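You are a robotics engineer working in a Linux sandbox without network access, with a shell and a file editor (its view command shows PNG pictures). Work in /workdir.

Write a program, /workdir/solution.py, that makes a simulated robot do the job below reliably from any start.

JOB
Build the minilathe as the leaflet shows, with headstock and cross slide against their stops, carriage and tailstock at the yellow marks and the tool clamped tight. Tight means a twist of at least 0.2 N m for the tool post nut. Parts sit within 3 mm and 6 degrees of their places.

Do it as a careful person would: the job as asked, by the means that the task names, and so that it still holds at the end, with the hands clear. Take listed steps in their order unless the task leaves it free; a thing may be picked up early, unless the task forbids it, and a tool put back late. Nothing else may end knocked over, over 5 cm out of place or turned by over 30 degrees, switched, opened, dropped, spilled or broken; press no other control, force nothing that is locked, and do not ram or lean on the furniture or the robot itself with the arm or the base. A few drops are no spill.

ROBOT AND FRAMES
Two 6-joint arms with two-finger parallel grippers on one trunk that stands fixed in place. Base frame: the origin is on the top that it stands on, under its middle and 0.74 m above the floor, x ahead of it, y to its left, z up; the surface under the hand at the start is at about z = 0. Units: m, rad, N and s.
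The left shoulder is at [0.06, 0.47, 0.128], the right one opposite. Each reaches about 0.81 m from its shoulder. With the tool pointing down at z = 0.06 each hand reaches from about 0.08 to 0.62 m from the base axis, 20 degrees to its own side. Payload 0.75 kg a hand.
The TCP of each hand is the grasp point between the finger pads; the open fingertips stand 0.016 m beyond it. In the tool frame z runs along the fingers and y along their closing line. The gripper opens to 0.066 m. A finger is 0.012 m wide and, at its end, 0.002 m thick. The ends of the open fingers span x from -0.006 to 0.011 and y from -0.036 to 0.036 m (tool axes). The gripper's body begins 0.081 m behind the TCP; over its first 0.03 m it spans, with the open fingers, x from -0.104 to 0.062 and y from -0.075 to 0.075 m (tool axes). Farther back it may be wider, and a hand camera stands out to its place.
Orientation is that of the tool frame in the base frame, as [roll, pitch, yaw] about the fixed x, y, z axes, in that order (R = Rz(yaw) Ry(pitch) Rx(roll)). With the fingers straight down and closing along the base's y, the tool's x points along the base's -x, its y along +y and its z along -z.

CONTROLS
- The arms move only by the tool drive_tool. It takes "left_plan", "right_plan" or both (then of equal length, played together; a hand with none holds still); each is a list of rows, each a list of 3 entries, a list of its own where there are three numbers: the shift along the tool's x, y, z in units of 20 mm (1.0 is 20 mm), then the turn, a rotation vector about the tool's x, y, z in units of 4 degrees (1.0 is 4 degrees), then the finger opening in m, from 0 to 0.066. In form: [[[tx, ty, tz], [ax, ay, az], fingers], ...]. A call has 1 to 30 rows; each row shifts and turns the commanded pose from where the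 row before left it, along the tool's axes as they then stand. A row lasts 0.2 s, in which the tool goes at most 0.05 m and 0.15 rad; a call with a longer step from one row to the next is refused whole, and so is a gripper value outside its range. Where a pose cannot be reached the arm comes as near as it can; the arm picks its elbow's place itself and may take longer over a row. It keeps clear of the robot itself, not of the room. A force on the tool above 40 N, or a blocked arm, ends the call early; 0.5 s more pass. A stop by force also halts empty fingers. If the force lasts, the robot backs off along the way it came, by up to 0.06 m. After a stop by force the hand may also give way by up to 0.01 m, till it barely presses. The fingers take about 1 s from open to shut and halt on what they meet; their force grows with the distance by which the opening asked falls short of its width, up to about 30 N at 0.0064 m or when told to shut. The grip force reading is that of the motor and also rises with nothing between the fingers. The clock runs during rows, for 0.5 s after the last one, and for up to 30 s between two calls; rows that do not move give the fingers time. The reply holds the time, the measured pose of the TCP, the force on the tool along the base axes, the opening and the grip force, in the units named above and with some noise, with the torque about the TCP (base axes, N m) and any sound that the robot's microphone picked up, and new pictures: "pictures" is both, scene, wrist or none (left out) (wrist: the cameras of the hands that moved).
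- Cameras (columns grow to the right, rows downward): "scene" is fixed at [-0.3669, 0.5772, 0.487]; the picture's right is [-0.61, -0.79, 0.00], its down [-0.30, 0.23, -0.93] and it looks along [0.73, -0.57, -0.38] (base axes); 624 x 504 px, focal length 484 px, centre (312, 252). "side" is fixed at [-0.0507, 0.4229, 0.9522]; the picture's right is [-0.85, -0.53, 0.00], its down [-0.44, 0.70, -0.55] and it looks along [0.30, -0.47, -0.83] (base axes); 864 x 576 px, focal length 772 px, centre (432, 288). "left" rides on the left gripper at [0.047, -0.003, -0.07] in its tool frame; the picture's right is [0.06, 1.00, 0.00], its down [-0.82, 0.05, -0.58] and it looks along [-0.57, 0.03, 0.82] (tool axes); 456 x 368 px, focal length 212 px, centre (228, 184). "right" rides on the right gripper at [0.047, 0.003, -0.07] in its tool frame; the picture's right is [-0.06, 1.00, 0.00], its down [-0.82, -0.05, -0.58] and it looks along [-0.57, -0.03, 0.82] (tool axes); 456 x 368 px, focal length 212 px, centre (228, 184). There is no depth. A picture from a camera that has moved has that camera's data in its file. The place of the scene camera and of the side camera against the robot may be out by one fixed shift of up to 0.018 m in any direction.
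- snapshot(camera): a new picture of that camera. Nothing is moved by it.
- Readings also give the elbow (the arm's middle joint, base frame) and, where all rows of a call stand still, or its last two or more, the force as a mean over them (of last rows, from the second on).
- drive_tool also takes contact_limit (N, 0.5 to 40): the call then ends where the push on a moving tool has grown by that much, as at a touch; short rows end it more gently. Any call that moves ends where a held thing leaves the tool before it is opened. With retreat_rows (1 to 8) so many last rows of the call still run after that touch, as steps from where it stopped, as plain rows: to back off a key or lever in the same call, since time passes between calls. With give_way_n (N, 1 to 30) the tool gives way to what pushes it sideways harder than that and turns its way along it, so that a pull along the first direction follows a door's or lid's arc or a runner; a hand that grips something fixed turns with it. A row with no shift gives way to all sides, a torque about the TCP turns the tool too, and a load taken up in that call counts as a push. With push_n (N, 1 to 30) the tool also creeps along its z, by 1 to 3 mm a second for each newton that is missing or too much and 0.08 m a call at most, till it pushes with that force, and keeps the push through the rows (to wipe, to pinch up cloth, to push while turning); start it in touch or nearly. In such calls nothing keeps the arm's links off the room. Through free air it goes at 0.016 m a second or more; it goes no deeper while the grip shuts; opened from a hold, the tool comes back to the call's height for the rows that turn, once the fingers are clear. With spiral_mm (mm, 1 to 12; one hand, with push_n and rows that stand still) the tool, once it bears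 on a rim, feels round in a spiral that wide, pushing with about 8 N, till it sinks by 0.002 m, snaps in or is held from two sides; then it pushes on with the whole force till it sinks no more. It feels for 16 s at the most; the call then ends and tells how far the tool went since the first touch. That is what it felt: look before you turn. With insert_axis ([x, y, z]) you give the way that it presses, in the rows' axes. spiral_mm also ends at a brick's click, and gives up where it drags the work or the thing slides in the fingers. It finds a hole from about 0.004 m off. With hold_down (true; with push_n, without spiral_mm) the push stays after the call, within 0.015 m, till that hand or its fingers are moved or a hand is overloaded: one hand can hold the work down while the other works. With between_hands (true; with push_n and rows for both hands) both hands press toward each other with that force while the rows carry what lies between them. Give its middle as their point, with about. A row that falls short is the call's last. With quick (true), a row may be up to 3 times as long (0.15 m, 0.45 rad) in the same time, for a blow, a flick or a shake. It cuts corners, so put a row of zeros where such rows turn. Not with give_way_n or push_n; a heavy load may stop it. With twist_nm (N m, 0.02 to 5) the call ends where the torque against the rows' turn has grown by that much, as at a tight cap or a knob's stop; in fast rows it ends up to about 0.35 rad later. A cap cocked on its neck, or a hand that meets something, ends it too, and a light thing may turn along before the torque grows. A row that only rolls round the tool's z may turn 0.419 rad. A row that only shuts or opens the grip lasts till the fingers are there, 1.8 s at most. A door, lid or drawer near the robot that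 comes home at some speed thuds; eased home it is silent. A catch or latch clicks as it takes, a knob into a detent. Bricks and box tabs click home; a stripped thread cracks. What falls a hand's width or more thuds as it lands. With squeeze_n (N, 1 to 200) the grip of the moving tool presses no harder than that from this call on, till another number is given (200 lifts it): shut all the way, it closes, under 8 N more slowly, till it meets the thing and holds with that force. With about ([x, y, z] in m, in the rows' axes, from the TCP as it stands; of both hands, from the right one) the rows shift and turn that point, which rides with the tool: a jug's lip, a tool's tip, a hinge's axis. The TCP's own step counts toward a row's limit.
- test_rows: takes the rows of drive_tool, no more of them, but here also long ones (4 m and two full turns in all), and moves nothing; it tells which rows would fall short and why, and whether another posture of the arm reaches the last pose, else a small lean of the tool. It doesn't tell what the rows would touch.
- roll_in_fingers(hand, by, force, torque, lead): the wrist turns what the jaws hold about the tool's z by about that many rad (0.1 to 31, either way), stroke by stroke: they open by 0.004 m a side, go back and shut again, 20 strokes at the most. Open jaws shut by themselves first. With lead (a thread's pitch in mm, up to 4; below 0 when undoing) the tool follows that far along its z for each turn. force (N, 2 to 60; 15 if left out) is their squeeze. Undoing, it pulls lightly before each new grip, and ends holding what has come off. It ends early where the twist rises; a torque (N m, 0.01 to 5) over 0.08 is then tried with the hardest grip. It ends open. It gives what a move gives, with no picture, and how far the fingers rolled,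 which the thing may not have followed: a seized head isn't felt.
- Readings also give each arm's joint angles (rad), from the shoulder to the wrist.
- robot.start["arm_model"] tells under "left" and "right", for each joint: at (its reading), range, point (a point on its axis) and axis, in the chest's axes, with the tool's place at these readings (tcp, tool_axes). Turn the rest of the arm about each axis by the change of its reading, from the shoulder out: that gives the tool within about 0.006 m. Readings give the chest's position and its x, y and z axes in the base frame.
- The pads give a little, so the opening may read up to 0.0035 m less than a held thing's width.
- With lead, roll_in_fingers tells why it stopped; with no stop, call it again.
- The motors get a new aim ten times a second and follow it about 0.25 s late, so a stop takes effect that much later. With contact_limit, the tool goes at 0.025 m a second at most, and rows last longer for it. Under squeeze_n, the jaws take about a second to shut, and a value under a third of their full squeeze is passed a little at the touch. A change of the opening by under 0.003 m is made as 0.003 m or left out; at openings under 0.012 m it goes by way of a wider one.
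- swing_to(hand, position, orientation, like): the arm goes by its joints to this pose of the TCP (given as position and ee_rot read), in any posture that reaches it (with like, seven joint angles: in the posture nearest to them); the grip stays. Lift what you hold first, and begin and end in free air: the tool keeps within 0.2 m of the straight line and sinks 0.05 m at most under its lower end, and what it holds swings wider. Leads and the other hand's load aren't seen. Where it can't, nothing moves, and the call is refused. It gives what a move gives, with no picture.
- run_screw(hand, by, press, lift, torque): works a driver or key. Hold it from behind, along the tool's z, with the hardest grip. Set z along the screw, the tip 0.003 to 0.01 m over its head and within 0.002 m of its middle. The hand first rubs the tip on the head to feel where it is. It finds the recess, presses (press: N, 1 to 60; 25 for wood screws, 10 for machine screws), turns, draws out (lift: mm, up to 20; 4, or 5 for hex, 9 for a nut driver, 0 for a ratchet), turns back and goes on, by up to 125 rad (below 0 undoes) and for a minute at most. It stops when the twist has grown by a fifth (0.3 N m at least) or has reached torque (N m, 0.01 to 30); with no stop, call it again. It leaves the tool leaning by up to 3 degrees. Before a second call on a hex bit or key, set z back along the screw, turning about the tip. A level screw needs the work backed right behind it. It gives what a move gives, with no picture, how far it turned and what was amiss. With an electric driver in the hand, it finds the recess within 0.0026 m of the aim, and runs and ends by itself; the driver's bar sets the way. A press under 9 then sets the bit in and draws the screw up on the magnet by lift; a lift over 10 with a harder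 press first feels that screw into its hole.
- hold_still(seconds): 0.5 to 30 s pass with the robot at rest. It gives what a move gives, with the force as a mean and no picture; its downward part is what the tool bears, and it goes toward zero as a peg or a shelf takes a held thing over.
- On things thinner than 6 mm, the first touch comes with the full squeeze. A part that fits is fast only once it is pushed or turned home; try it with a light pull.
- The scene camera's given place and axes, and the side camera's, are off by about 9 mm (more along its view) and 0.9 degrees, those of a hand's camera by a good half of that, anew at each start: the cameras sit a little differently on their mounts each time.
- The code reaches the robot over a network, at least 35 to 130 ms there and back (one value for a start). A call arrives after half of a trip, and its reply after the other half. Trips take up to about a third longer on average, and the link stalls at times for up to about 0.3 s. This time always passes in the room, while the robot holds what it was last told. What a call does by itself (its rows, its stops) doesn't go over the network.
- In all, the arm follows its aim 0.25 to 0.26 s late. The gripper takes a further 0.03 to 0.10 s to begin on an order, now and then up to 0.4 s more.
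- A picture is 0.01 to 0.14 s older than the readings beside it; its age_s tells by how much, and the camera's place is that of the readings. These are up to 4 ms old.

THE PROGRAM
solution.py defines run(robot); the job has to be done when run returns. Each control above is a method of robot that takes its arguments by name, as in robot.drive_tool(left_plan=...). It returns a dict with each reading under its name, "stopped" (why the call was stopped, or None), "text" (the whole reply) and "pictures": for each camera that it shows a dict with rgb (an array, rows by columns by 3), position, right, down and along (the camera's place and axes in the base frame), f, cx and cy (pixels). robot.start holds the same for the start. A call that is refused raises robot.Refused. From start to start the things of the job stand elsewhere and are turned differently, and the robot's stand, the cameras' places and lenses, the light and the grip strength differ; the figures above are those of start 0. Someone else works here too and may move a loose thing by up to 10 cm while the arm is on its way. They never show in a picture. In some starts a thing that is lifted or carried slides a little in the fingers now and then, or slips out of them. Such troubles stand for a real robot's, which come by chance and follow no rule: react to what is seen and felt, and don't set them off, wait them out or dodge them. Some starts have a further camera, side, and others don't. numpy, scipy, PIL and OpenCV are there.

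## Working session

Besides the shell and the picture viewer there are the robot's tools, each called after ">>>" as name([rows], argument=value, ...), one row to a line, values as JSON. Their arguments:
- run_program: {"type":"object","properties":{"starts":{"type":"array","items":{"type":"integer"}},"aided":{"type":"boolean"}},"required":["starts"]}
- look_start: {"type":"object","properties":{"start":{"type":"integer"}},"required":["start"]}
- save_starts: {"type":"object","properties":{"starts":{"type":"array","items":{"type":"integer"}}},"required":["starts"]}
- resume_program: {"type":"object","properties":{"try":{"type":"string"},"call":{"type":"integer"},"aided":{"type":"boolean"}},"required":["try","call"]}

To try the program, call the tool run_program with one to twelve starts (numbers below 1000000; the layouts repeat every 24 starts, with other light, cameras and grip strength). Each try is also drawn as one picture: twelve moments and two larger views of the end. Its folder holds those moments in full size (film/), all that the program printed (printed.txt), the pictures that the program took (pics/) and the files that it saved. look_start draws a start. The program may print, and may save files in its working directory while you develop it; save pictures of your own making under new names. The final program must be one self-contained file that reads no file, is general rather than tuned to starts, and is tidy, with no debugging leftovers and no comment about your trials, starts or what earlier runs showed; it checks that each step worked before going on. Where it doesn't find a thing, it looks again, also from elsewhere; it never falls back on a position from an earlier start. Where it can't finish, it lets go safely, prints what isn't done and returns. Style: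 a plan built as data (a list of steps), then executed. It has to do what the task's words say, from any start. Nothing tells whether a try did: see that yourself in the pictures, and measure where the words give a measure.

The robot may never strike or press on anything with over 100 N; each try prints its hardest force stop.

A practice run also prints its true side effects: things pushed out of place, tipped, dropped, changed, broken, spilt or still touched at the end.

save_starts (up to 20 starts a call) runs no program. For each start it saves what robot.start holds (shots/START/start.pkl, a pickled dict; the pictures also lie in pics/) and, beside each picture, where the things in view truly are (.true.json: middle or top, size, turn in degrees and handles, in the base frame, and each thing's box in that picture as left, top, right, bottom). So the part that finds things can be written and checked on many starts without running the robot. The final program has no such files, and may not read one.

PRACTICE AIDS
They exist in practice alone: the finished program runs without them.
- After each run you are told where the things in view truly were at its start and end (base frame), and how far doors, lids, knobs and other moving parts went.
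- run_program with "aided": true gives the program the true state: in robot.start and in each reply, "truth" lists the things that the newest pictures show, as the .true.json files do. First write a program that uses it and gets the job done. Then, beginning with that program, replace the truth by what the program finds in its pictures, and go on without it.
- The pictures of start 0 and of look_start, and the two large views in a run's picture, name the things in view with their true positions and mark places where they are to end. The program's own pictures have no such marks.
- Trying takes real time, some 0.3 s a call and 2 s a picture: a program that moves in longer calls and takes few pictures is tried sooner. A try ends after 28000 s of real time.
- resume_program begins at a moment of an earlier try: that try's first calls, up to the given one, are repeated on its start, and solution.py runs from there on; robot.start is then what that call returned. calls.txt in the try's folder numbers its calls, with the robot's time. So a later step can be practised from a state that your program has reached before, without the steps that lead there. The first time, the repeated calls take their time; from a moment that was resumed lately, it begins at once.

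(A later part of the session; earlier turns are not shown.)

```bash
cd /workdir && sed -n 268,470p runs/030_start45/notes.txt | cut -c1-175
```

```text
  1043 c399 p316  plan nut right cost 8.3 screw 0 w 25   tilt 1 1
  1053 c401 p317   standoff right [-1.98  0.85 -0.59  0.69 -0.43  0.33] 0.79/70
  1053 c401 p317   way round -14.5
  1062 c408 p323   gripped [ 0.36  0.49 -0.91 -0.35  0.12 -0.19] 0.75/91 width 24.4 25.4
  1064 c410 p325   lifted [-0.08  1.68 -2.13  1.12  0.64  0.14] 0.92/57 trim [ 0.   -0.08  0.27  0.05 -0.35 -0.02]
  1064 c410 p325  plan nut right cost 3.0 screw 0 w 24   tilt 3 1
  1071 c411 p326   brought [0.93 0.52 0.26 0.27 0.36 0.08] 0.93/55 slip [ 0.06 -0.09  0.36  0.5   0.28  0.16]
  1073 c412 p327     line 16.4 [1.4  1.33 0.03] 0.6 0.90/56 0.86/55
  1075 c413 p328     line 5.3 [0.38 0.01 0.  ] 0.4 0.92/56 0.98/42
  1076 c414 p329     line 1.3 [ 0.88 -0.09  0.01] 0.3 0.94/57 0.95/40
  1078 c415 p330     line 1.6 [0.52 0.21 0.01] 0.1 0.94/57 0.98/38
  1079 c416 p331     push 3.1 -> 8.7 [0.15 0.37 0.01] 0.1 0 bias [0. 0. 0.] onto [ 0.13  0.01 -0.06] 0.93/57 0.95/39
  1081 c417 p332     push 1.3 -> 7.5 [-0.07  0.73  0.01] 0.2 0 bias [-0.03  0.29  0.  ] onto [-0.13  0.   -0.1 ] 0.93/57 0.97/36
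  1081 c417 p332 STEP nut
  1083 c418 p333     roll 137 lag 0.75 twist 0.03 short 6.27 walk [ 0.03  0.09 -0.12] home [ 1.12 -0.95] 0.89/47 0.95/36 24.4 []
  1084 c419 p334     roll 160 lag 0.65 twist 0.04 short 6.03 walk [ 0.07  0.07 -0.1 ] home [ 1.77 -0.62] 0.92/53 0.98/35 24.4 []
  1086 c420 p334    stroke 0.035431848156920076
  1100 c425 p337   gripped [-0.11  0.06  0.3  -0.09  0.09  0.32] 0.92/90 width 24.1 25.4
  1101 c426 p338     steered [ 1.34 -0.13 -0.01]
  1102 c427 p339     steered [ 1.14 -0.32 -0.01]
  1102 c427 p339 STEP nut
  1106 c428 p340     roll -81 lag 0.75 twist 0.09 short 4.8 walk [-0.01  0.1   0.05] home [0.6  0.08] 0.89/55 0.95/38 24.1 []
  1108 c429 p341     roll -1 lag 0.5 twist 0.09 short 5.2 walk [ 0.02  0.09 -0.33] home [0.97 0.23] 0.83/45 0.96/36 24.1 []
  1110 c430 p342     roll 79 lag 0.57 twist 0.05 short 4.25 walk [-0.04 -0.02 -0.12] home [0.45 0.16] 0.91/52 0.97/38 24.1 []
  1113 c431 p343     roll 159 lag 0.98 twist 0.05 short 4.0 walk [-0.    0.03 -0.06] home [0.34 0.44] 0.94/51 0.99/35 24.1 []
  1114 c432 p343    stroke 0.0905706557261092
  1123 c436 p345   gripped [-0.7   0.39  0.56  0.18  0.22  0.16] 0.92/92 width 24.8 25.4
  1123 c436 p345 STEP nut
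  1125 c437 p346     roll -81 lag 0.94 twist 0.04 short 4.83 walk [ 0.09 -0.07  0.05] home [0.35 0.84] 0.86/58 0.94/39 24.8 []
  1127 c438 p347     roll -1 lag 0.8 twist 0.06 short 4.35 walk [ 0.13 -0.01 -0.36] home [2.15 1.82] 0.86/46 0.95/37 24.8 []
  1130 c439 p348     roll 80 lag 0.34 twist 0.01 short 3.97 walk [ 0.12 -0.13 -0.11] home [2.57 1.21] 0.88/53 0.97/39 24.8 []
  1132 c440 p349     roll 159 lag 1.15 twist 0.09 short 3.86 walk [ 0.2  -0.11  0.03] home [2.28 1.36] 0.93/53 0.99/34 24.8 []
  1134 c441 p349    stroke 0.04992332763212756
  1143 c445 p351   gripped [ 0.23 -0.07  0.54  0.26 -0.08  0.25] 0.89/91 width 24.1 25.4
  1144 c446 p352     steered [ 1.52  1.65 -0.  ]
  1146 c447 p353     steered [ 1.32  1.42 -0.01]
  1147 c448 p354     steered [ 1.25  1.31 -0.01]
  1147 c448 p354 STEP nut
  1149 c449 p355     roll -79 lag 0.73 twist 0.07 short 3.17 walk [-0.06  0.09 -0.15] home [0.8  1.09] 0.86/56 0.95/38 24.1 []
  1152 c450 p356     roll 1 lag 0.82 twist 0.0 short 3.13 walk [-0.04  0.2  -0.54] home [0.82 1.07] 0.79/44 0.95/35 24.1 []
  1154 c451 p357     roll 80 lag 0.95 twist 0.07 short 2.7 walk [-0.12  0.02 -0.57] home [0.3  0.82] 0.90/54 0.98/37 24.1 []
  1157 c452 p358     roll 160 lag 1.01 twist 0.02 short 2.96 walk [-0.03  0.06 -0.52] home [0.07 0.73] 0.91/52 0.99/33 24.1 []
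  1158 c453 p358    stroke 0.04284476531127136
  1169 c458 p361   gripped [-0.32 -0.35 -0.04 -0.19 -0.2  -0.  ] 0.90/91 width 24.6 25.4
  1169 c458 p361 STEP nut
  1171 c459 p362     roll -81 lag 0.79 twist 0.02 short 3.16 walk [0.06 0.01 0.32] home [0.45 0.84] 0.84/58 0.93/36 24.6 []
  1173 c460 p363     roll -1 lag 0.73 twist 0.01 short 3.15 walk [ 0.08  0.08 -0.1 ] home [0.92 0.84] 0.81/46 0.93/34 24.6 []
  1176 c461 p364     roll 80 lag 0.68 twist 0.01 short 2.51 walk [ 0.   -0.03  0.15] home [0.91 0.85] 0.89/53 0.97/35 24.6 []
  1178 c462 p365     roll 160 lag 0.58 twist 0.01 short 2.23 walk [ 0.12 -0.03  0.34] home [1.07 0.88] 0.90/53 0.98/35 24.6 []
  1179 c463 p365    stroke 0.015322272449708435
  1189 c467 p367   gripped [ 0.31 -0.62  0.    0.18 -0.24 -0.49] 0.89/91 width 24.8 25.4
  1190 c468 p368     steered [ 0.97  0.78 -0.  ]
  1191 c469 p369     steered [ 0.81  0.95 -0.  ]
  1191 c469 p369 STEP nut
  1193 c470 p370     roll -81 lag 1.01 twist 0.01 short 1.32 walk [-0.03  0.01 -0.2 ] home [0.22 0.79] 0.76/54 0.96/34 24.8 []
  1195 c471 p371     roll -66 lag 1.24 twist 0.11 short 1.74 walk [-0.07 -0.03 -0.69] home [0.07 0.66] 0.79/55 0.95/34 24.8 []
  1197 c472 p372     roll 14 lag 1.42 twist 0.07 short 1.58 walk [-0.05  0.07 -0.66] home [0.01 0.38] 0.71/46 0.96/35 24.8 []
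  1198 c473 p373     roll 31 lag 0.81 twist -0.02 short 1.39 walk [ 0.03 -0.02 -0.7 ] home [0.01 0.41] 0.82/51 0.96/33 24.8 []
  1200 c474 p374     roll 47 lag 0.91 twist -0.01 short 1.27 walk [ 0.02 -0.05 -0.7 ] home [-0.   -0.07] 0.86/54 0.98/34 24.8 []
  1202 c475 p375     roll 63 lag 0.84 twist 0.01 short 1.12 walk [ 0.03 -0.06 -0.62] home [-0.   -0.16] 0.90/55 0.98/34 24.8 []
  1204 c476 p376     roll 79 lag 0.81 twist 0.01 short 0.92 walk [ 0.03 -0.04 -0.48] home [-0.   -0.29] 0.90/53 0.99/34 24.8 []
  1205 c477 p377     roll 95 lag 1.02 twist 0.03 short 0.71 walk [ 0.02  0.02 -0.36] home [-0.01 -0.56] 0.88/50 0.97/34 24.8 []
  1207 c478 p378     roll 110 lag 1.13 twist 0.08 short 0.83 walk [-0.02  0.12 -0.39] home [-0.01 -0.79] 0.83/45 0.99/34 24.8 []
  1208 c479 p379     roll 126 lag 1.25 twist 0.06 short 1.22 walk [ 0.01  0.19 -0.54] home [-0.01 -0.6 ] 0.85/44 0.99/32 24.8 []
  1210 c480 p380     roll 143 lag 0.9 twist 0.02 short 1.15 walk [ 0.1   0.18 -0.42] home [-0.01 -0.48] 0.89/48 0.99/34 24.8 []
  1212 c481 p381     roll 158 lag 1.21 twist 0.04 short 0.85 walk [ 0.16  0.18 -0.27] home [-0.01 -0.47] 0.89/51 0.99/33 24.8 []
  1213 c482 p381    stroke 0.08993577867661348
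  1225 c488 p385   gripped [-0.02 -0.33 -0.06  0.11 -0.06 -0.03] 0.86/92 width 24.1 25.4
  1225 c488 p385 STEP nut
  1226 c489 p386     roll -145 lag 1.55 twist 0.05 short -0.25 walk [ 0.04 -0.08  0.63] home [ 0.41 -0.28] 0.90/56 0.97/36 24.1 []
  1228 c490 p387     roll -129 lag 1.35 twist 0.09 short -0.15 walk [ 0.07 -0.09  0.83] home [ 0.42 -0.2 ] 0.77/54 0.97/36 24.1 []
  1229 c491 p388     roll -113 lag 0.98 twist 0.02 short 0.69 walk [ 0.07 -0.13  0.53] home [0.82 0.06] 0.78/55 0.98/36 24.1 []
  1231 c492 p389     roll -97 lag 1.57 twist 0.06 short 0.76 walk [ 0.04 -0.14  0.32] home [ 0.76 -0.14] 0.70/54 0.95/35 24.1 []
  1233 c493 p390     roll -81 lag 1.06 twist 0.09 short 0.38 walk [ 0.04 -0.06  0.22] home [ 0.56 -0.34] 0.66/52 0.93/35 24.1 []
  1234 c494 p391     roll -65 lag 1.08 twist 0.06 short 0.86 walk [-0.02 -0.13 -0.16] home [ 1.04 -0.11] 0.74/54 0.96/34 24.1 []
  1236 c495 p392     roll -49 lag 1.2 twist -0.0 short 0.42 walk [-0.13  0.2   0.52] home [ 0.99 -0.24] 0.72/55 0.96/33 24.1 []
  1238 c496 p393     roll -33 lag 1.26 twist 0.06 short 0.89 walk [-0.07 -0.05  0.19] home [ 0.98 -0.16] 0.77/49 0.97/35 24.1 []
  1242 c497 p394     roll -17 lag 1.67 twist 0.06 short 1.07 walk [-0.06 -0.03 -0.08] home [ 1.73 -0.08] 0.68/46 0.96/33 24.1 []
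  1247 c498 p395     roll -1 lag 1.68 twist 0.09 short 1.58 walk [-0.06 -0.12 -0.54] home [ 2.15 -0.12] 0.78/45 0.97/31 24.1 []
  1248 c499 p396     roll 15 lag 0.97 twist 0.06 short 1.69 walk [-0.01 -0.13 -0.67] home [2.73 0.85] 0.77/46 0.95/32 24.1 []
  1251 c500 p397     roll 95 lag 1.27 twist 0.04 short 1.06 walk [-0.12 -0.19 -0.49] home [2.67 0.59] 0.87/49 0.98/34 24.1 []
  1252 c501 p398     roll 111 lag 0.99 twist 0.02 short 1.02 walk [-0.2  -0.18 -0.4 ] home [2.71 0.58] 0.88/46 0.96/35 24.1 []
  1254 c502 p399     roll 127 lag 1.56 twist 0.07 short 1.2 walk [-0.14 -0.14 -0.57] home [2.62 0.6 ] 0.87/45 0.99/33 24.1 []
  1256 c503 p400     roll 143 lag 0.97 twist 0.02 short 1.1 walk [-0.07 -0.24 -0.58] home [2.3 0.7] 0.90/46 0.99/34 24.1 []
  1257 c504 p401     roll 159 lag 1.5 twist 0.05 short 1.01 walk [-0.   -0.33 -0.5 ] home [2.23 0.81] 0.91/51 0.99/34 24.1 []
  1258 c505 p401    stroke 0.07590169657972429
  1268 c509 p403   gripped [ 0.61 -0.03 -0.13  0.02 -0.04  0.12] 0.86/92 width 24.8 25.4
  1269 c510 p404     steered [2.06 0.93 0.02]
  1270 c511 p405     steered [1.64 0.64 0.01]
  1272 c512 p406     steered [1.45 0.45 0.01]
  1272 c512 p406 STEP nut
  1273 c513 p407     roll -146 lag 1.45 twist 0.07 short -0.99 walk [-0.    0.02  0.1 ] home [1.11 0.34] 0.88/57 0.98/31 24.8 []
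  1275 c514 p408     roll -130 lag 1.45 twist 0.05 short -1.0 walk [-0.03 -0.02 -0.01] home [0.34 0.13] 0.80/56 0.98/31 24.8 []
  1277 c515 p409     roll -114 lag 1.66 twist 0.09 short -0.83 walk [-0.1  -0.01 -0.18] home [0.07 0.28] 0.68/56 0.98/32 24.8 []
  1278 c516 p410     roll -98 lag 1.55 twist 0.09 short -0.86 walk [-0.12 -0.04 -0.33] home [0.   0.35] 0.68/56 0.97/32 24.8 []
  1280 c517 p411     roll -82 lag 1.57 twist 0.06 short -1.24 walk [-0.03  0.04 -0.34] home [0.   0.29] 0.66/54 0.97/34 24.8 []
  1281 c518 p412     roll -65 lag 1.06 twist -0.0 short -0.83 walk [-0.06  0.03 -0.62] home [0.  0.2] 0.72/56 0.96/33 24.8 []
  1283 c519 p413     roll -49 lag 1.37 twist 0.07 short -0.14 walk [-0.03 -0.03 -0.98] home [-0.   -0.03] 0.69/54 0.97/33 24.8 []
  1284 c520 p414     roll -34 lag 1.64 twist 0.05 short 0.51 walk [ 0.05  0.01 -1.23] home [-0.   -0.03] 0.72/51 0.97/33 24.8 []
  1286 c521 p415     roll -18 lag 1.55 twist 0.08 short 0.62 walk [ 0.   -0.01 -1.58] home [-0.   -0.22] 0.73/43 0.96/32 24.8 []
  1290 c522 p416     roll -2 lag 1.46 twist 0.12 short 0.84 walk [-0.   -0.03 -1.89] home [-0.01 -0.42] 0.70/43 0.98/29 24.8 []
  1292 c523 p417     roll 14 lag 1.56 twist 0.08 short 0.82 walk [ 0.   -0.09 -2.07] home [-0.01 -0.43] 0.74/46 0.96/18 24.8 []
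  1294 c524 p418     roll 31 lag 1.35 twist 0.07 short 0.89 walk [ 0.07 -0.09 -2.08] home [ 0.02 -0.79] 0.83/51 0.98/33 24.8 []
  1295 c525 p419     roll 47 lag 1.25 twist 0.01 short 0.48 walk [ 0.07 -0.19 -1.97] home [-0.01 -1.  ] 0.89/53 0.99/32 24.8 []
  1297 c526 p420     roll 62 lag 1.56 twist 0.09 short 0.24 walk [ 0.03 -0.22 -1.6 ] home [-0.01 -1.09] 0.90/56 0.99/32 24.8 []
  1299 c527 p421     roll 79 lag 1.37 twist 0.04 short 0.21 walk [-0.01 -0.18 -1.46] home [-0.01 -1.05] 0.91/53 0.99/34 24.8 []
  1301 c528 p422     roll 94 lag 1.96 twist 0.15 short 0.01 walk [-0.06 -0.19 -1.41] home [ 0.12 -1.27] 0.88/49 0.98/33 24.8 []
  1303 c529 p423     roll 99 lag 1.86 twist 0.14 short 0.04 walk [-0.12 -0.16 -1.4 ] home [ 0.12 -1.2 ] 0.89/47 0.99/32 24.8 []
  1304 c530 p424     roll 104 lag 2.26 twist 0.2 short 0.2 walk [-0.16 -0.13 -1.34] home [ 0.14 -1.04] 0.90/46 0.99/32 24.8 []
  1305 c531 p425     roll 109 lag 2.28 twist 0.25 short 0.35 walk [-0.18 -0.11 -1.41] home [ 0.18 -1.22] 0.87/46 0.99/32 24.8 []
  1307 c532 p426     roll 113 lag 2.88 twist 0.29 short 0.51 walk [-0.19 -0.09 -1.49] home [-0.02 -1.38] 0.88/46 0.99/33 24.8 []
  1308 c533 p427     roll 118 lag 2.67 twist 0.28 short 0.58 walk [-0.19 -0.23 -1.69] home [-0.02 -1.24] 0.89/45 0.99/32 24.8 []
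  1310 c534 p428     roll 123 lag 2.39 twist 0.19 short 0.62 walk [-0.16  0.02 -1.59] home [ 0.08 -1.18] 0.87/44 0.99/31 24.8 []
  1311 c535 p428    stroke 0.28405729658306333
  1321 c540 p431   gripped [-0.09  0.25 -0.   -0.08  0.19 -0.33] 0.84/92 width 24.6 25.4
  1322 c541 p432     steered [ 0.25 -0.58  0.  ]
  1322 c541 p432 STEP nut
  1323 c542 p433     roll -146 lag 2.72 twist 0.25 short -1.03 walk [-0.01 -0.9  -0.22] home [ 0.31 -0.79] 0.88/57 0.96/36 24.8 []
  1325 c543 p434     roll -141 lag 2.51 twist 0.18 short -2.07 walk [-0.05 -1.36 -0.34] home [ 0.16 -1.06] 0.87/57 0.99/38 24.8 []
  1326 c544 p435     roll -135 lag 1.7 twist 0.13 short -1.83 walk [-0.02 -1.11 -0.33] home [ 0.14 -1.18] 0.83/56 0.98/37 24.4 []
  1327 c545 p436     roll -130 lag 2.03 twist 0.19 short -1.79 walk [-0.04 -1.85 -0.74] home [ 0.16 -1.09] 0.85/55 0.97/40 24.3 []
  1329 c546 p437     roll -127 lag 3.58 twist 0.36 short -1.76 walk [-0.05 -2.28 -1.06] home [ 0.06 -0.87] 0.80/55 0.97/41 24.3 []
  1330 c547 p437    stroke 0.2751531251998467
  1338 c553 p441   gripped [-0.26 -0.31 -0.25  0.16  0.11 -0.01] 0.86/92 width 24.1 25.4
  1343 c557 p443   released -1.6 [-0.12 -0.16 -0.  ] 0.2 0.93/68
  1343 c557 p443 STEP headstock
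  1343 c557 p443   inspected heads 2.3/0.2/0.2 
             -> heads 2.3/0.0/0.0
  1343 c557 p443  plan headstock right cost 22.1 stop 0 w 45   tilt 15 15
  1355 c560 p444   standoff right [-0.05  0.76  0.8   0.13 -0.   -0.49] 0.71/17
  1355 c560 p444   way round 0.0
  1358 c562 p445   followed guard [  0.41 175.5 ] 0.92/153 [-0.02 -0.01 -1.7   0.17 -0.01 -0.01]
  1364 c565 p448   gripped [-0.21 -0.68  0.21 -0.39  0.13 -0.08] 0.00/0 width 45.6 45.4
  1364 c565 p448  plan headstock right cost 10.1 stop 0 w 46   tilt 15 15
  1366 c566 p449     push 3.6 -> 1.5 [ 1.13 -0.01  0.28] 0.7 0 bias [ 0.45 -0.    0.35] onto [0.02 0.   0.  ] 0.00/0 0.97/9
  1367 c567 p450     push 2.3 -> 1.0 [ 1.11 -0.01  0.27] 0.6 1 bias [ 0.71 -0.01  0.32] onto [0.03 0.01 0.  ] 0.00/0 0.96/10
  1375 c572 p453   released 1.5 [ 0.75 -0.01  0.22] 0.3 0.37/13
  1375 c572 p453 STEP guard
  1389 c576 p455   inspected guard -1.6/0.4/0.1 
             -> guard -0.2/0.1/0.4
  1389 c576 p455 STEP tailstock
  1389 c576 p455  plan tailstock right cost 30.3 rest 0 w 44   tilt 15 15
  1402 c579 p456   standoff right [11.46 -0.5   3.03 -0.98 -1.09  0.66] 0.88/349
  1402 c579 p456   way round -10.6
  1405 c581 p457 STOP stopped in row 4 (right hand): the force on the tool passed its limit at 65 N (the readings are from after the stop); the commanded pose is now the measu
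tailstock: the right arm stopped short
  1407 c582 p458 STEP tailstock
  1407 c582 p458  plan tailstock right cost 32.6 rest 0 w 44   tilt 44 45
  1420 c586 p459   standoff right [-4.37 -1.99 -2.83  0.67  0.96 -0.34] 0.90/309
  1420 c586 p459   way round -4.3
  1427 c591 p463   gripped [ 0.2  -0.37  0.03 -0.09  0.01  0.31] 0.93/332 width 43.7 43.6
  1430 c593 p465   lifted [-2.47 -1.21 -1.63 -0.52  0.97  0.1 ] 0.94/286 trim [-0.01  0.12  0.12 -0.22  0.13 -0.01]
  1430 c593 p465  plan tailstock right cost 28.9 rest 0 w 44   tilt 45 45
  1446 c595 p466   brought [-1.42 -0.11  2.01  0.22  0.6   0.27] 0.95/246 slip [-0.   -0.11  0.18 -0.21  0.1   0.12]
  1453 c600 p471   down [ 0.15 -0.41  0.33  0.16  0.02 -0.15]
  1460 c605 p474   lies [ 0.86 -0.47  0.4  -0.01 -0.11 -0.58] 0.88/292
  1460 c605 p474 STEP tailstock
  1460 c605 p474  plan tailstock right cost 19.1 rest 0 w 44   tilt 0 0
  1472 c608 p475   standoff right [ 1.47  0.29  1.76  0.05  0.33 -0.2 ] 0.93/379
  1472 c608 p475   way round -14.9
  1480 c613 p479   gripped [-0.13  0.23  0.64 -0.01 -0.15 -0.01] 0.90/366 width 43.7 43.6
  1482 c615 p481   lifted [-1.19 -1.2  -1.66 -0.02  0.   -0.18] 0.90/319 trim [ 0.01  0.02  0.14  0.04 -0.1   0.05]
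  1482 c615 p481  plan tailstock right cost 16.4 rest 0 w 44   tilt 0 0
  1492 c616 p481   followed tailstock [  0.37 325.4 ] 0.91/370 [-0.07  0.35 -1.58  1.97  2.64 -0.2 ]
  1492 c616 p482   brought [ 0.88  1.66 -0.08  2.62  3.55 -0.05] 0.91/370 slip [-0.23 -0.57  1.38 -4.27 -0.53  0.12]
  1500 c621 p487   down [ 0.73 -0.01 -0.46 -0.   -0.36  0.14]
  1505 c625 p489   lies [ 1.35 -0.46  0.27 -0.61  0.12  0.34] 0.93/367
  1505 c625 p489 STEP tailstock
  1505 c625 p489  plan tailstock right cost 7.1 mark 0 w 44   tilt 30 60
  1517 c628 p490   standoff right [ 0.24 -0.39  0.79 -0.3  -0.43  0.15] 0.92/369
  1517 c628 p490   way round -3.5
  1524 c633 p494   gripped [-0.01 -0.02  0.15  0.28  0.04 -0.5 ] 0.89/348 width 43.7 43.6
  1527 c635 p496   lifted [-0.18  0.81 -0.72  0.08  0.34 -0.6 ] 0.86/278 trim [-0.01  0.11  0.02  0.12 -0.05  0.15]
  1527 c635 p496  plan tailstock right cost 3.8 mark 0 w 44   tilt 31 60
  1536 c637 p497   brought [-1.3   0.06  0.26  0.09  0.17  0.06] 0.89/272 slip [-0.1  -0.04  0.23  0.11  0.27  0.02]
  1538 c638 p498     line 4.9 [-1.18  0.01 11.33] 0.6 0.89/269 0.88/231
  1539 c639 p499     line 5.1 [ 0.68 -0.01  0.93] 0.2 0.86/279 0.81/244
  1541 c640 p500     line 2.6 [-0.99  0.01 -0.28] 0.2 0.88/278 0.83/242
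  1542 c641 p501     line 2.6 [-0.58  0.01 -0.29] 0.2 0.88/278 0.84/240
  1543 c642 p502     push 4.1 -> 61.1 [-0.37  0.    0.56] 0.3 0 bias [0.  0.  0.4] onto [0.08 0.01 0.  ] 0.87/277 0.84/222
  1544 c643 p503     push 1.5 -> 60.2 [-0.08  0.    0.81] 0.2 0 bias [0.  0.  0.4] onto [ 0.06 -0.05 -0.  ] 0.87/281 0.84/217
  1546 c644 p504     push 1.5 -> 59.3 [ 0.13 -0.    0.61] 0.1 0 bias [ 0.05 -0.    0.49] onto [ 0.04 -0.06 -0.  ] 0.86/278 0.84/216
  1547 c645 p505     push 5.7 -> 54.3 [-0.48  0.01  0.48] 0.3 0 bias [-0.16  0.    0.48] onto [ 0.08 -0.    0.  ] 0.89/260 0.79/218
  1548 c646 p506     push 15.8 -> 39.7 [-0.4   0.    0.48] 0.2 0 bias [-0.26  0.    0.48] onto [0.06 0.02 0.  ] 0.89/236 0.82/194
  1550 c647 p507     push 39.7 -> 1.0 [-0.05  0.    0.42] 0.1 0 bias [-0.17  0.    0.46] onto [0.06 0.03 0.  ] 0.91/202 0.80/136
  1551 c648 p508     push 1.0 -> 0.2 [ 0.46 -0.01  0.35] 0.1 0 bias [ 0.08 -0.    0.42] onto [0.06 0.05 0.  ] 0.92/199 0.83/136
  1558 c653 p511   released 0.2 [ 0.02 -0.    0.14] 0.5 0.93/273
  1558 c653 p511 STEP centre
  1558 c653 p511  plan centre right cost 13.8 shaft 0 w 16   tilt 15 21
Traceback (most recent call last):
  File "solution.py", line 2811, in run_
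    rig.build()
    ~~~~~~~~~^^
  File "solution.py", line 2708, in build
    self.advance(step)
    ~~~~~~~~~~~~^^^^^^
  File "solution.py", line 2636, in advance
    self.pick_up(part, *self.places(step, part, onto))
    ~~~~~~~~~~~~^^^^^^^^^^^^^^^^^^^^^^^^^^^^^^^^^^^^^^
  File "solution.py", line 2575, in pick_up
    self.take(move, part)
    ~~~~~~~~~^^^^^^^^^^^^
  File "solution.py", line 2144, in take
```

```bash
cd /workdir && cat > nv.sh <<'E'
#!/bin/bash
# nv.sh RUN_START from to [all]
f=runs/$1/notes.txt
if [ "$4" = all ]; then cat -n $f | sed -n "$2,$3p"; else cat -n $f | sed -n "$2,$3p" | grep -vE '     line |     push |     roll |standoff|way round -|lifted|brought|gripped'; fi | sed -E 's/^ +//; s/\t +/ /; s/ +/ /g' | cut -c1-${W:-150}
E
chmod +x nv.sh; ./nv.sh 030_start40 40 175; ./nv.sh 030_start26 40 215
```

```text
46 439 c102 p82 released 0.5 [0.13 0.19 0.2 ] 0.5 0.84/260
47 439 c102 p82 STEP gear
48 439 c102 p82 plan gear left cost 8.2 shaft 0 w 42 tilt 1 45
50 458 c106 p83 way round 10.8
51	gear: the gear lies the other way round
52 458 c106 p83 STEP gear
53 458 c106 p83 plan gear left cost 8.3 shaft 0 w 42 tilt 1 45
55 472 c108 p84 way round 23.1
56	gear: the gear lies the other way round
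57 472 c108 p84 STEP gear
58 472 c108 p84 plan gear left cost 12.2 shaft 0 w 42 tilt 1 45
60 487 c110 p85 way round 12.6
61	gear: the gear lies the other way round
62 487 c110 p85 STEP gear
63 487 c110 p85 plan gear left cost 12.1 shaft 0 w 42 tilt 22 34
65 501 c111 p86 way round 4.6
68 510 c118 p92 plan gear left cost 7.7 shaft 0 w 42 tilt 21 34
83 547 c137 p109 released 1.6 [0.17 0.23 0.1 ] 0.5 0.79/49
84 547 c137 p109 STEP headstock
85 564 c141 p111 inspected heads 2.7/0.4/0.9 
86 -> heads 2.9/0.2/0.6
87 564 c141 p111 plan headstock right cost 2.9 stop 0 w 45 tilt 30 30
91 582 c149 p116 plan headstock right cost 1.5 stop 0 w 46 tilt 30 30
95 594 c157 p122 released 0.5 [0.08 0.12 0.02] 0.3 0.82/256
96 594 c157 p122 STEP gear
97 603 c160 p124 inspected gear 1.6/0.2/0.4 
98 -> gear 1.3/0.1/0.1
99 603 c160 p124 plan gear left cost 12.6 shaft 0 w 42 tilt 46 45
101 622 c163 p125 way round 24.6
103 630 c168 p129 plan gear left cost 6.0 shaft 0 w 42 tilt 46 45
106 641 c175 p134 released 0.4 [0.11 0.16 0.07] 0.8 0.82/52
107 641 c175 p134 STEP chuck
108 641 c175 p134 plan chuck left cost 5.6 shaft 0 w 47 tilt 5 30
113 658 c183 p141 plan chuck left cost 5.9 shaft 0 w 47 tilt 5 30
125 690 c199 p154 released 0.4 [ 0.12 0.17 -0.07] 0.2 0.89/64
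126 690 c199 p154 STEP motor
127 690 c199 p154 plan motor left cost 14.5 rest 0 w 44 tilt 26 30
132 713 c210 p162 plan motor left cost 13.2 rest 0 w 44 tilt 26 30
134 724 c216 p168 down [ 0.83 -1.47 0.31 -0.48 -0.08 0.01]
135 730 c220 p170 lies [ 0.61 -1.41 -0.06 0.16 0.38 -0.29] 0.90/331
136 730 c220 p170 STEP motor
137 730 c220 p170 plan motor right cost 4.5 drop 0 w 44 tilt 15 15
142 754 c231 p178 plan motor right cost 2.7 drop 0 w 44 tilt 14 14
151 775 c243 p188 released -0.5 [-0.07 0.06 0. ] 0.8 0.96/294
152 775 c243 p188 STEP guard
153 775 c243 p188 plan guard left cost 18.4 rest 0 w 54 tilt 30 30
158 800 c253 p195 plan guard left cost 17.5 rest 0 w 54 tilt 30 30
160 813 c259 p201 down [ 0.73 -1.05 0.26 -0.36 -0.07 0.27]
161 821 c264 p204 lies [ 0.62 -1.86 0.09 -0.33 -0.07 0.29] 0.94/302
162 821 c264 p204 STEP guard
163 821 c264 p204 plan guard right cost 8.8 drop 0 w 54 tilt 30 30
168 844 c275 p212 plan guard right cost 7.8 drop 0 w 54 tilt 30 30
47 398 c97 p80 released 0.5 [-0.1 -0. 0.55] 0.3 0.83/259
48 398 c97 p80 STEP gear
49 398 c97 p80 plan gear left cost 5.0 shaft 0 w 42 tilt 19 21
54 420 c107 p87 plan gear left cost 4.2 shaft 0 w 42 tilt 21 15
70 455 c126 p104 released 1.3 [-0.07 -0. 0.21] 0.6 0.72/80
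71 455 c126 p104 STEP headstock
72 455 c126 p104 plan headstock right cost 3.1 stop 0 w 45 tilt 31 30
76 473 c134 p109 plan headstock right cost 1.7 stop 0 w 46 tilt 30 30
80 484 c142 p115 released 0.8 [0.38 0. 0.33] 0.2 0.79/263
81 484 c142 p115 STEP chuck
82 484 c142 p115 plan chuck left cost 6.8 shaft 0 w 47 tilt 3 15
87 507 c152 p123 plan chuck left cost 6.4 shaft 0 w 46 tilt 3 15
104 545 c173 p142 released 0.8 [-0.26 0.01 0.14] 0.6 0.66/50
105 545 c173 p142 STEP gear
106 556 c176 p144 inspected gear 1.3/0.1/0.7 
107 -> gear 1.2/0.1/0.3
108 556 c176 p144 STEP motor
109 556 c176 p144 plan motor left cost 3.6 drop 0 w 44 tilt 29 30
114 570 c185 p151 plan motor left cost 2.0 drop 0 w 44 tilt 30 30
127 600 c202 p166 released -0.1 [ 0.11 -0.04 -0. ] 0.4 0.82/286
128 600 c202 p166 STEP gear
129 608 c205 p168 inspected gear 1.3/0.3/0.3 
130 -> gear 1.6/0.2/0.5
131 608 c205 p168 plan gear left cost 6.7 shaft 0 w 42 tilt 30 30
135 629 c214 p175 plan gear left cost 4.0 shaft 0 w 42 tilt 30 30
138 639 c220 p179 released 1.3 [-0.03 -0. 0.19] 0.5 0.63/71
139 639 c220 p179 STEP guard
140 639 c220 p179 plan guard left cost 2.6 drop 0 w 54 tilt 30 30
145 662 c231 p188 plan guard left cost 1.8 drop 0 w 54 tilt 30 31
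149 670 c235 p191 followed guard [ 0.54 333. ] 0.67/320 [-0.11 1.9 -1.46 1.1 0.13 -3.76]
162 696 c250 p204 followed guard [ 0.53 329. ] 0.85/304 [ 0.01 -0.14 -6.72 -0.18 0.01 0.17]
163 696 c250 p205 released 0.1 [0.03 0.09 0. ] 0.2 0.85/304
164 696 c250 p205 STEP carriage
165 696 c250 p205 plan carriage right cost 5.9 mark 0 w 44 tilt 37 30
170 725 c263 p214 plan carriage right cost 3.3 mark 0 w 44 tilt 37 30
185	carriage: the carriage doesn't go in
186 758 c280 p229 STEP carriage
187 758 c280 p229 plan carriage right cost 7.6 mark 0 w 44 tilt 30 31
202 786 c298 p245 released 0.1 [-0.28 -0. 0.06] 0.3 0.78/165
203 786 c298 p245 STEP gear
204 804 c301 p247 inspected gear 1.7/0.1/0.6 
205 -> gear 1.7/0.0/0.0
206	gear: the gear can't be reached
207 804 c301 p247 STEP slide
208 804 c301 p247 plan slide right cost 9.4 stop 0 w 6 odd tilt 16 15
213 857 c313 p256 plan slide right cost 1.5 stop 0 w 5 tilt 14 15
```

```bash
cd /workdir && cat lv.py; cat t55.py; sed -n 1,153p src/b_parts.py
```

```text
# log viewer: lv.py RUN n n n ... [-S scale] [-c cols] [-z zoom] [-raw]
import sys,pickle
from src.j_rig import *
from mont import mont
np.set_printoptions(precision=2,suppress=True,linewidth=170)
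def entries(run):
    L={}
    with open(f'runs/{run}/log.pkl','rb') as f:
        while True:
            try: e=pickle.load(f)
            except EOFError: return L
            L[e['n']]=e
def arm_of(run,e):
    a=Arm(e['arm'],pickle.load(open(f'runs/{run}/start.pkl','rb')));a.calibration,a.mount,a.q,a.width=e['calibration'],e['mount'],e['q'],e['width'];a.white=e['white'][e['arm']];return a
def picture(run,e):
    a=arm_of(run,e)
    p=HandPicture(a,dict(rgb=cv2.imdecode(e['jpg'],1),f=e['f'],cx=228,cy=184,right=X,down=Y,along=Z,position=X));p.T=e['T'];p.mask_fingers();return p
def things(e):
    return [Thing(n,SHAPES[n],T) for n,T,c,s in e['things'] if n in SHAPES]
def draw(p,things,S=2,zoom=1,raw=False,centre=(228,184)):
    im=cv2.resize((255*(p.rgb[...,::-1]/255)**0.65).astype(np.uint8),None,fx=S,fy=S,interpolation=cv2.INTER_CUBIC)
    vis=[t for t in things if p.may_show(t)]
    for t in ([] if raw else vis):
        if t.name=='leaflet': continue
        e=Edges(p,t,vis,3,spacing=2)
        if not len(e): continue
        d,w=e.match(e.now()[1],0.7)
        for u,ww in zip(e.pixels,w/e.trust): cv2.circle(im,tuple(np.rint((u+0.5)*S-0.5).astype(int).tolist()),int(S>2.5),(0,255,0) if ww>0.35 else (255,0,255),-1)
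    h,w=(np.array(im.shape[:2])/zoom/2).astype(int);cx,cy=(np.array(centre)*S).astype(int);cx=int(np.clip(cx,w,im.shape[1]-w));cy=int(np.clip(cy,h,im.shape[0]-h))
    return im[cy-h:cy+h,cx-w:cx+w][::-1,::-1].copy()
def sheet(ims,cols,out='v/a.png'):
    ims=ims+[0*ims[0]]*(-len(ims)%cols)
    cv2.imwrite(out,np.vstack([np.hstack(ims[i:i+cols]) for i in range(0,len(ims),cols)]))
if __name__=='__main__':
    a=sys.argv[2:];opt=lambda k,d:(float(a.pop(a.index(k)+1)),a.remove(k))[0] if k in a else d
    S,cols,zoom=opt('-S',1.5),int(opt('-c',2)),opt('-z',1);cy=opt('-y',184)
    run=sys.argv[1];L=entries(run);ims=[]
    for n in a:
        e=L[int(n.rstrip('r'))-1];im=draw(picture(run,e),things(e),S,zoom,n.endswith('r'),(228,cy));cv2.putText(im,f"{n} {e['tag']}",(4,14),0,.45,(0,255,255));ims.append(im)
    sheet(ims,cols)
# compare explored worlds with the truth
import sys,glob,json,re
from lv import *
NAMES={'lathe bed':'bed','headstock':'headstock','motor unit':'motor','carriage':'carriage','cross slide':'slide','tool post':'post','clamp ring':'ring','tailstock':'tailstock','end stop':'stop','turning tool':'tool','tail centre':'centre','gear guard':'guard','spindle gear':'gear','lathe chuck':'chuck','handwheel':'wheel'}
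def truth(s):
    T={}
    for f in glob.glob(f'/workdir/shots/{s%24}/pics/*.true.json'):
        for t in json.load(open(f))['things']:
            if t['name'] in NAMES: T[t['name'],round(t['centre'][1],2)]=(NAMES[t['name']],np.array(t['centre'])*1000,t['yaw'],t['tilt'])
    return list(T.values())
def first_ck(run): return min(glob.glob(f'runs/{run}/ck*.pkl'),key=lambda f:int(re.search(r'ck(\d+)',f)[1]))
def load_ck(f):
    class U(pickle.Unpickler):
        def persistent_load(self,k): return SHAPES[k] if k in SHAPES else globals()[k.replace('class ','')]
    return U(open(f,'rb')).load()
if __name__=='__main__':
  for d in sorted(glob.glob(f'runs/{sys.argv[1]}_*'),key=lambda s:int(s.split('start')[1])):
    run=d[5:]; s=int(run.split('start')[1]); W=load_ck(first_ck(run))['world']; msg=f'{s}:'
    for n,c,yaw,tilt in truth(s):
        t=min((t for t in W.things if t.name==n),key=lambda t:norm(t.middle-c),default=None)
        if t is None: msg+=f' {n}:NONE'; continue
        tl=np.degrees(np.arccos(np.clip(t.T[2,2],-1,1))); yw=(np.degrees(np.arctan2(t.T[1,0],t.T[0,0]))-yaw+180)%360-180; dd=norm(t.middle-c)
        rnd=n in('chuck','gear','wheel','centre','ring','tool','guard')
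        if dd>11 or (abs(tl-tilt)>4 and not rnd) or (not rnd and abs(t.T[2,0])<0.8 and abs(yw)>6 and not(n=='stop' and abs(yw)>174)): msg+=f' {n}(d{dd:.0f} y{yw:.0f} t{tl:.0f}/{tilt})'
    if not any(t.name=='nut' for t in W.things): msg+=' nut:NONE'
    print(msg)
from src.a_geo import *  # dev


# ---------------------------------------------------------------- the kit, the room and the hand
# Each part has its origin on its underside, or on the face that leads onto its shaft.
# On the bed, x runs from the headstock to the open end and the yellow marks lie at negative y.

SIDES = (-1, 1)
SPINDLE_HEIGHT = 37.7


def pin(x, y, z, radius, height):
    return [rod("metal", "z", (z, z + height), radius, (x, y)),
            rod("metal", "z", (z + height, z + height + 2.5), (radius, 0.8), (x, y), edges=False)]


def bore(axis, face, radius, at=(0, 0)):
    return rod("hole", axis, (face - 0.05, face + 0.05), radius, at)


def tee_foot(axis, first, last):
    wide, narrow = (11, (-11.4, -5.3)), (8.3, (-11.4, -5.3))
    return [taper("metal", axis, (first + 3.5, last - 3.5), wide, wide),
            taper("metal", axis, (first, first + 3.5), narrow, wide), taper("metal", axis, (last - 3.5, last), wide, narrow),
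            taper("metal", axis, (first + 2, last - 2), (5, (-5.3, 0)), (5, (-5.3, 0)), edges=False)]


def tee_slot(axis, along, half, bottom, top):
    sections = [(half, (bottom, top - 12.5))]
    sections += [((side * inner, side * half), z) for side in SIDES
                 for inner, z in ((12, (top - 12.5, top - 4.3)), (5.6, (top - 4.3, top)))]
    return [taper("black", axis, along, section, section) for section in sections]


def housing(length, width, height, groove):
    return [box("black", length, width, (0, height)), box("hole", length - 0.1, width + 0.05, groove),
            *(box("metal", (side * length, side * (length + 2.6)), width, (0, height)) for side in SIDES)]


def disc_with_hub(radius, thickness, hub, hole):
    return Shape(rod("metal", "z", (hub, hub + thickness), radius), rod("metal", "z", (0, hub), 7.85),
                 bore("z", 0, hole), bore("z", hub + thickness, hole))


def tray(x, y, *blocks):
    """A board with blocks on it, each given by its middle, its half sizes and its top."""
    return Shape(box("wood", x, y, (0, 11.8)),
                 *(box("wood", (a - u, a + u), (b - v, b + v), (11.8, top), edges=False) for a, b, u, v, top in blocks))


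SHAPES = {
    "bed": Shape(
        box("black", 155.7, 44.8, (2.3, 10)), *tee_slot("x", (-124.2, 135.9), 22.8, 10, 44),
        box("metal", (-127.7, -124.2), 22.8, (10, 51.8)), box("label", (-104, -39.9), (-39.4, -30.3), (10, 10.1)),
        *(solid for side in SIDES for x, y in ((-136.8, 35.2), (144.3, 13.1)) for solid in pin(x, side * y, 10, 2.4, 9.3)),
        *(box("yellow", (x - 22, x + 22), y, z) for x in (6.1, 96.1)
          for y, z in (((-42, -29.8), (10, 10.1)), ((-22.9, -22.8), (29.7, 41))))),
    "headstock": Shape(
        *housing(22.2, 22.7, 55.5, (24.7, 30.5)), *tee_foot("x", -22.6, 22.6),
        rod("metal", "x", (24.8, 39.8), 5.9, (0, SPINDLE_HEIGHT)), rod("metal", "x", (-40.1, -24.8), 3.85, (0, SPINDLE_HEIGHT)),
        *pin(0, -12.1, 55.5, 2.6, 7.4), *pin(0, 12.1, 55.5, 2.6, 7.4)),
    "tailstock": Shape(
        *housing(19.2, 22.7, 55.5, (24.7, 30.5)), *tee_foot("x", -19.4, 19.4),
        rod("metal", "x", (21.8, 36.4), 2.85, (0, SPINDLE_HEIGHT)), bore("x", -21.8, 5.15, (0, SPINDLE_HEIGHT))),
    "motor": Shape(
        *housing(22.2, 21.8, 39.5, (16.6, 22.3)), rod("brass", "x", (-40.6, -30.5), 15.3, (0, 18.9)),
        box("label", 17.1, 10.1, (39.5, 39.6)), *(bore("z", 0, 3, (0, side * 12.1)) for side in SIDES)),
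    "carriage": Shape(*tee_slot("y", (-39.7, 36.2), 21.85, 0, 15.7), box("metal", 21.85, (36.2, 39.7), (0, 21.7)),
                      *tee_foot("x", -21, 21)),
    "slide": Shape(
        box("metal", 17.7, 49.7, (0, 9.7)), *tee_foot("y", -22, 49.5), rod("metal", "y", (-64.7, -49.7), 2.85, (0, 4.7)),
        *pin(0, -12, 9.7, 2.85, 27.3), *(box("metal", 17.7, (y - 1.2, y + 1.2), (9.7, 12.5)) for y in (-29, 5))),
    "guard": Shape(
        box("red", (-9.4, -7.4), 27.2, (0, 130.6)), box("red", (-9.4, 11), 27.2, (128.6, 130.6)),
        *(solid for side in SIDES for solid in (
            box("red", (-9.4, 11), (side * 25.2, side * 27.2), (0, 130.6)),
            box("red", 7.85, (side * 27.2, side * 42.5), (0, 7.7)), bore("z", 7.7, 3, (0, side * 35.1))))),
    "gear": disc_with_hub(22.7, 9.9, 4, 4),
    "wheel": disc_with_hub(17.6, 9.5, 5.8, 3.25),
    "chuck": Shape(rod("metal", "z", (0, 11.2), 23.8), rod("metal", "z", (11.2, 21.3), 23.85), bore("z", 0, 6.35),
                   rod("metal", "z", (21.3, 29), (19, 12), edges=False)),
    "centre": Shape(rod("metal", "z", (0, 28.9), 4.9), rod("metal", "z", (28.9, 41), 7.9), rod("metal", "z", (41, 53), (7.9, 0.4))),
    "post": Shape(*(box("blue", x, 14.9, (0, top)) for x, top in (
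        ((-17.9, -14.6), 8.6), ((-14.6, -5.2), 3.7), ((-5.2, 7.3), 8.6), ((7.3, 17.9), 11.7))),
                  bore("z", 0, 3.2), bore("z", 8.6, 3.2)),
    "tool": Shape(box("black", 3.8, (-26.9, 18.8), (0, 7.6)), taper("brass", "y", (18.8, 26.8), (3.8, (0, 7.6)), (1.6, (4, 7.6)))),
    "ring": Shape(rod("metal", "z", (0, 7.6), 15.9), bore("z", 0, 3.25), bore("z", 7.6, 3.25)),
    "nut": Shape(rod("black", "z", (4.6, 12.6), 12.7), rod("black", "z", (0, 4.6), 6.8), bore("z", 0, 2.9), bore("z", 12.6, 2.9)),
    "stop": Shape(box("red", 6.8, 22.8, (0, 41.6)), *(bore("z", 0, 3, (0, side * 13.1)) for side in SIDES)),
    "left tray": tray(120, 100, (-49, -45, 35, 4.5, 24), (-49, -79.5, 35, 4.5, 24)),
    "right tray": tray(120, 100, *((x, y, 4.5, 21, 24) for x, y in ((-56, 51), (-23, 51), (63, 50), (96, 50), (63, -54), (96, -54))),
                       (-83, -71, 2, 2, 22), (-57, -71, 2, 2, 22), (10, -66, 9, 4, 26), (10, -37, 4, 4, 19)),
    "back tray": tray(32, 125, *((x, 28, 2.7, 9.5, 18.5) for x in (-13, 13))),
    "leaflet": Shape(taper("paper", "z", (0, 287), ((0, 2), 211), ((128, 130), 211)),
                     taper("paper", "z", (0, 280), ((6, 195), 209), ((131, 195), 209), edges=False)),
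}
# How each part can be gripped, best first: the closing line, the width, the middle of the gripped faces, and how far
# the fingertips may reach past that.
PINCHES = {
    "headstock": [(Y, 45.4, (0, 0, 32), (9,)), (X, 49.6, (0, 0, 16), (9,)), (Y, 45.4, (13, 0, 44), (6,))],
    "tailstock": [(Y, 45.4, (0, 0, 32), (9,)), (X, 43.6, (0, 0, 18), (9,))],
    "motor": [(Y, 43.6, (-2, 0, 22), (9,)), (Z, 39.5, (-2, 0, 19.8), (9,))],
    "carriage": [(X, 43.7, (0, 0, 8), (5.5, 2)), (Z, 27.1, (0, 0, 2.2), (9,))],
    "slide": [(X, 35.4, (0, 8, 4.8), (3, 0.5)), (X, 35.4, (0, 24, 4.8), (3, 0.5)), (Y, 5.7, (0, -12, 26), (7,))],
    "guard": [(Y, 54.4, (0.8, 0, 105), (7, 3)), (Y, 54.4, (0.8, 0, 75), (7, 3))],
    "gear": [(Y, 42, (0, 0, 9.7), (8, 3))],
    "wheel": [(Y, 35, (0, 0, 10.5), (8, 3))],
    "chuck": [(Y, 47, (0, 0, 12), (8, 3))],
    "centre": [(Y, 15.8, (0, 0, 35.5), (6, 3))],
    "post": [(Y, 29.8, (2, 0, 5), (3, 0.5)), (X, 35.8, (0, 0, 4.5), (2.7, 0.5))],
    "tool": [(X, 7.6, (0, -21.5, 3.8), (3, 1.5)), (Z, 7.6, (0, -10, 3.8), (2,))],
    "ring": [(Y, 31.8, (0, 0, 3.8), (7, 2.2))],
    "nut": [(Y, 25.4, (0, 0, 8.6), (6.5, 2.2))],
    "stop": [(Y, 45.6, (0, 0, 25), (8, 2)), (X, 13.6, (0, 0, 28), (6,)), (Z, 41.6, (0, 0, 20.8), (4.5, 1))],
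}
# The axes that may point up when a part is set down on the table, best first.
RESTS = {
    "headstock": [Z, Y, -Y], "tailstock": [Z, X, Y, -Y], "motor": [Z, -X, Y, -Y], "carriage": [Z, -Y], "slide": [Z],
    "guard": [Z, X], "gear": [X, -Z], "wheel": [X, -Z], "chuck": [X, Z], "centre": [X], "post": [Z, -X, Y, -Y],
    "tool": [Z, X, -X], "ring": [Z], "nut": [Z, X], "stop": [Z, X, -X, Y, -Y],
}
# The weights of the heavier parts, N.
WEIGHTS = {"headstock": 2.5, "motor": 2.3, "tailstock": 2.2, "chuck": 1.2, "slide": 0.8, "carriage": 0.5, "guard": 0.5}
# Where the trays' cradles hold their parts.
CRADLES = {
    "left tray": [("guard", shift(62.9, 61.3, 11.8) @ turn(Z, -90)), ("gear", shift(-50, 52, 32.7) @ turn(X, -90)),
                  ("chuck", shift(-8, 12.7, 34.9) @ turn(X, 90)), ("wheel", shift(-77.5, 0, 28.9) @ turn(Y, -90))],
    "right tray": [("centre", shift(10, -71.6, 27.4) @ turn(X, -90)), ("wheel", shift(-80, -4.2, 28.9) @ turn(X, 90))],
    "back tray": [("tool", shift(0.2, 28.1, 18.7) @ turn(Z, -90))],
}
# What has to be kept clear of: the walls and the other kit from the room's corner, an arm's foot, the wider space round
# it that its hand may not enter, and the robot's post.
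ROOM = Shape(box("wall", (-1100, 60), (-60, 0), (0, 900)), box("wall", (0, 60), (0, 1700), (0, 900)),
             box("unknown", (-510, -270), (968, 1400), (0, 65)),
             taper("unknown", "z", (0, 300), ((-200, 0), (1020, 1500)), ((-70, 0), (1020, 1500))))
ARM_FOOT = Shape(rod("unknown", "z", (0, 22), 108), rod("unknown", "z", (22, 150), 62), box("unknown", (-200, -40), 60, (0, 70)))
OWN_FOOT = Shape(rod("unknown", "z", (0, 80), 120), rod("unknown", "z", (80, 120), (120, 62)), rod("unknown", "z", (120, 175), 62))
TRUNK = Shape(rod("unknown", "z", (0, 125), 54), taper("unknown", "z", (125, 900), (30, 30), ((-290, -230), 30)))


def fingers(opening):
    """In the tool's frame: the blades of both fingers, their knuckles and their roots."""
    def across(side, inner, outer):
        return side * (opening / 2 + inner), side * (opening / 2 + outer)

    return [*(taper("finger", "z", (-53, 16), ((-23.6, 22.8), across(side, 5.45, 30.3)), ((-1.4, 8.3), across(side, 0, 2.15)))
              for side in SIDES),
            *(box("finger", (-23.6, 23.5), across(side, 12, 31), (-53, -41), edges=False) for side in SIDES),
            *(box("finger", (-23.6, 22.8), across(side, 5.45, 30.3), (-79, -53), edges=False) for side in SIDES)]


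HAND = [box("finger", (-28, 22), 75, (-111, -79)), box("finger", (-104, -58), 23, (-140, -88)),
        box("finger", (-62, -20), 18, (-135, -105)), box("finger", (20, 62), 11, (-92, -68)), box("finger", 28, 28, (-200, -106))]
```

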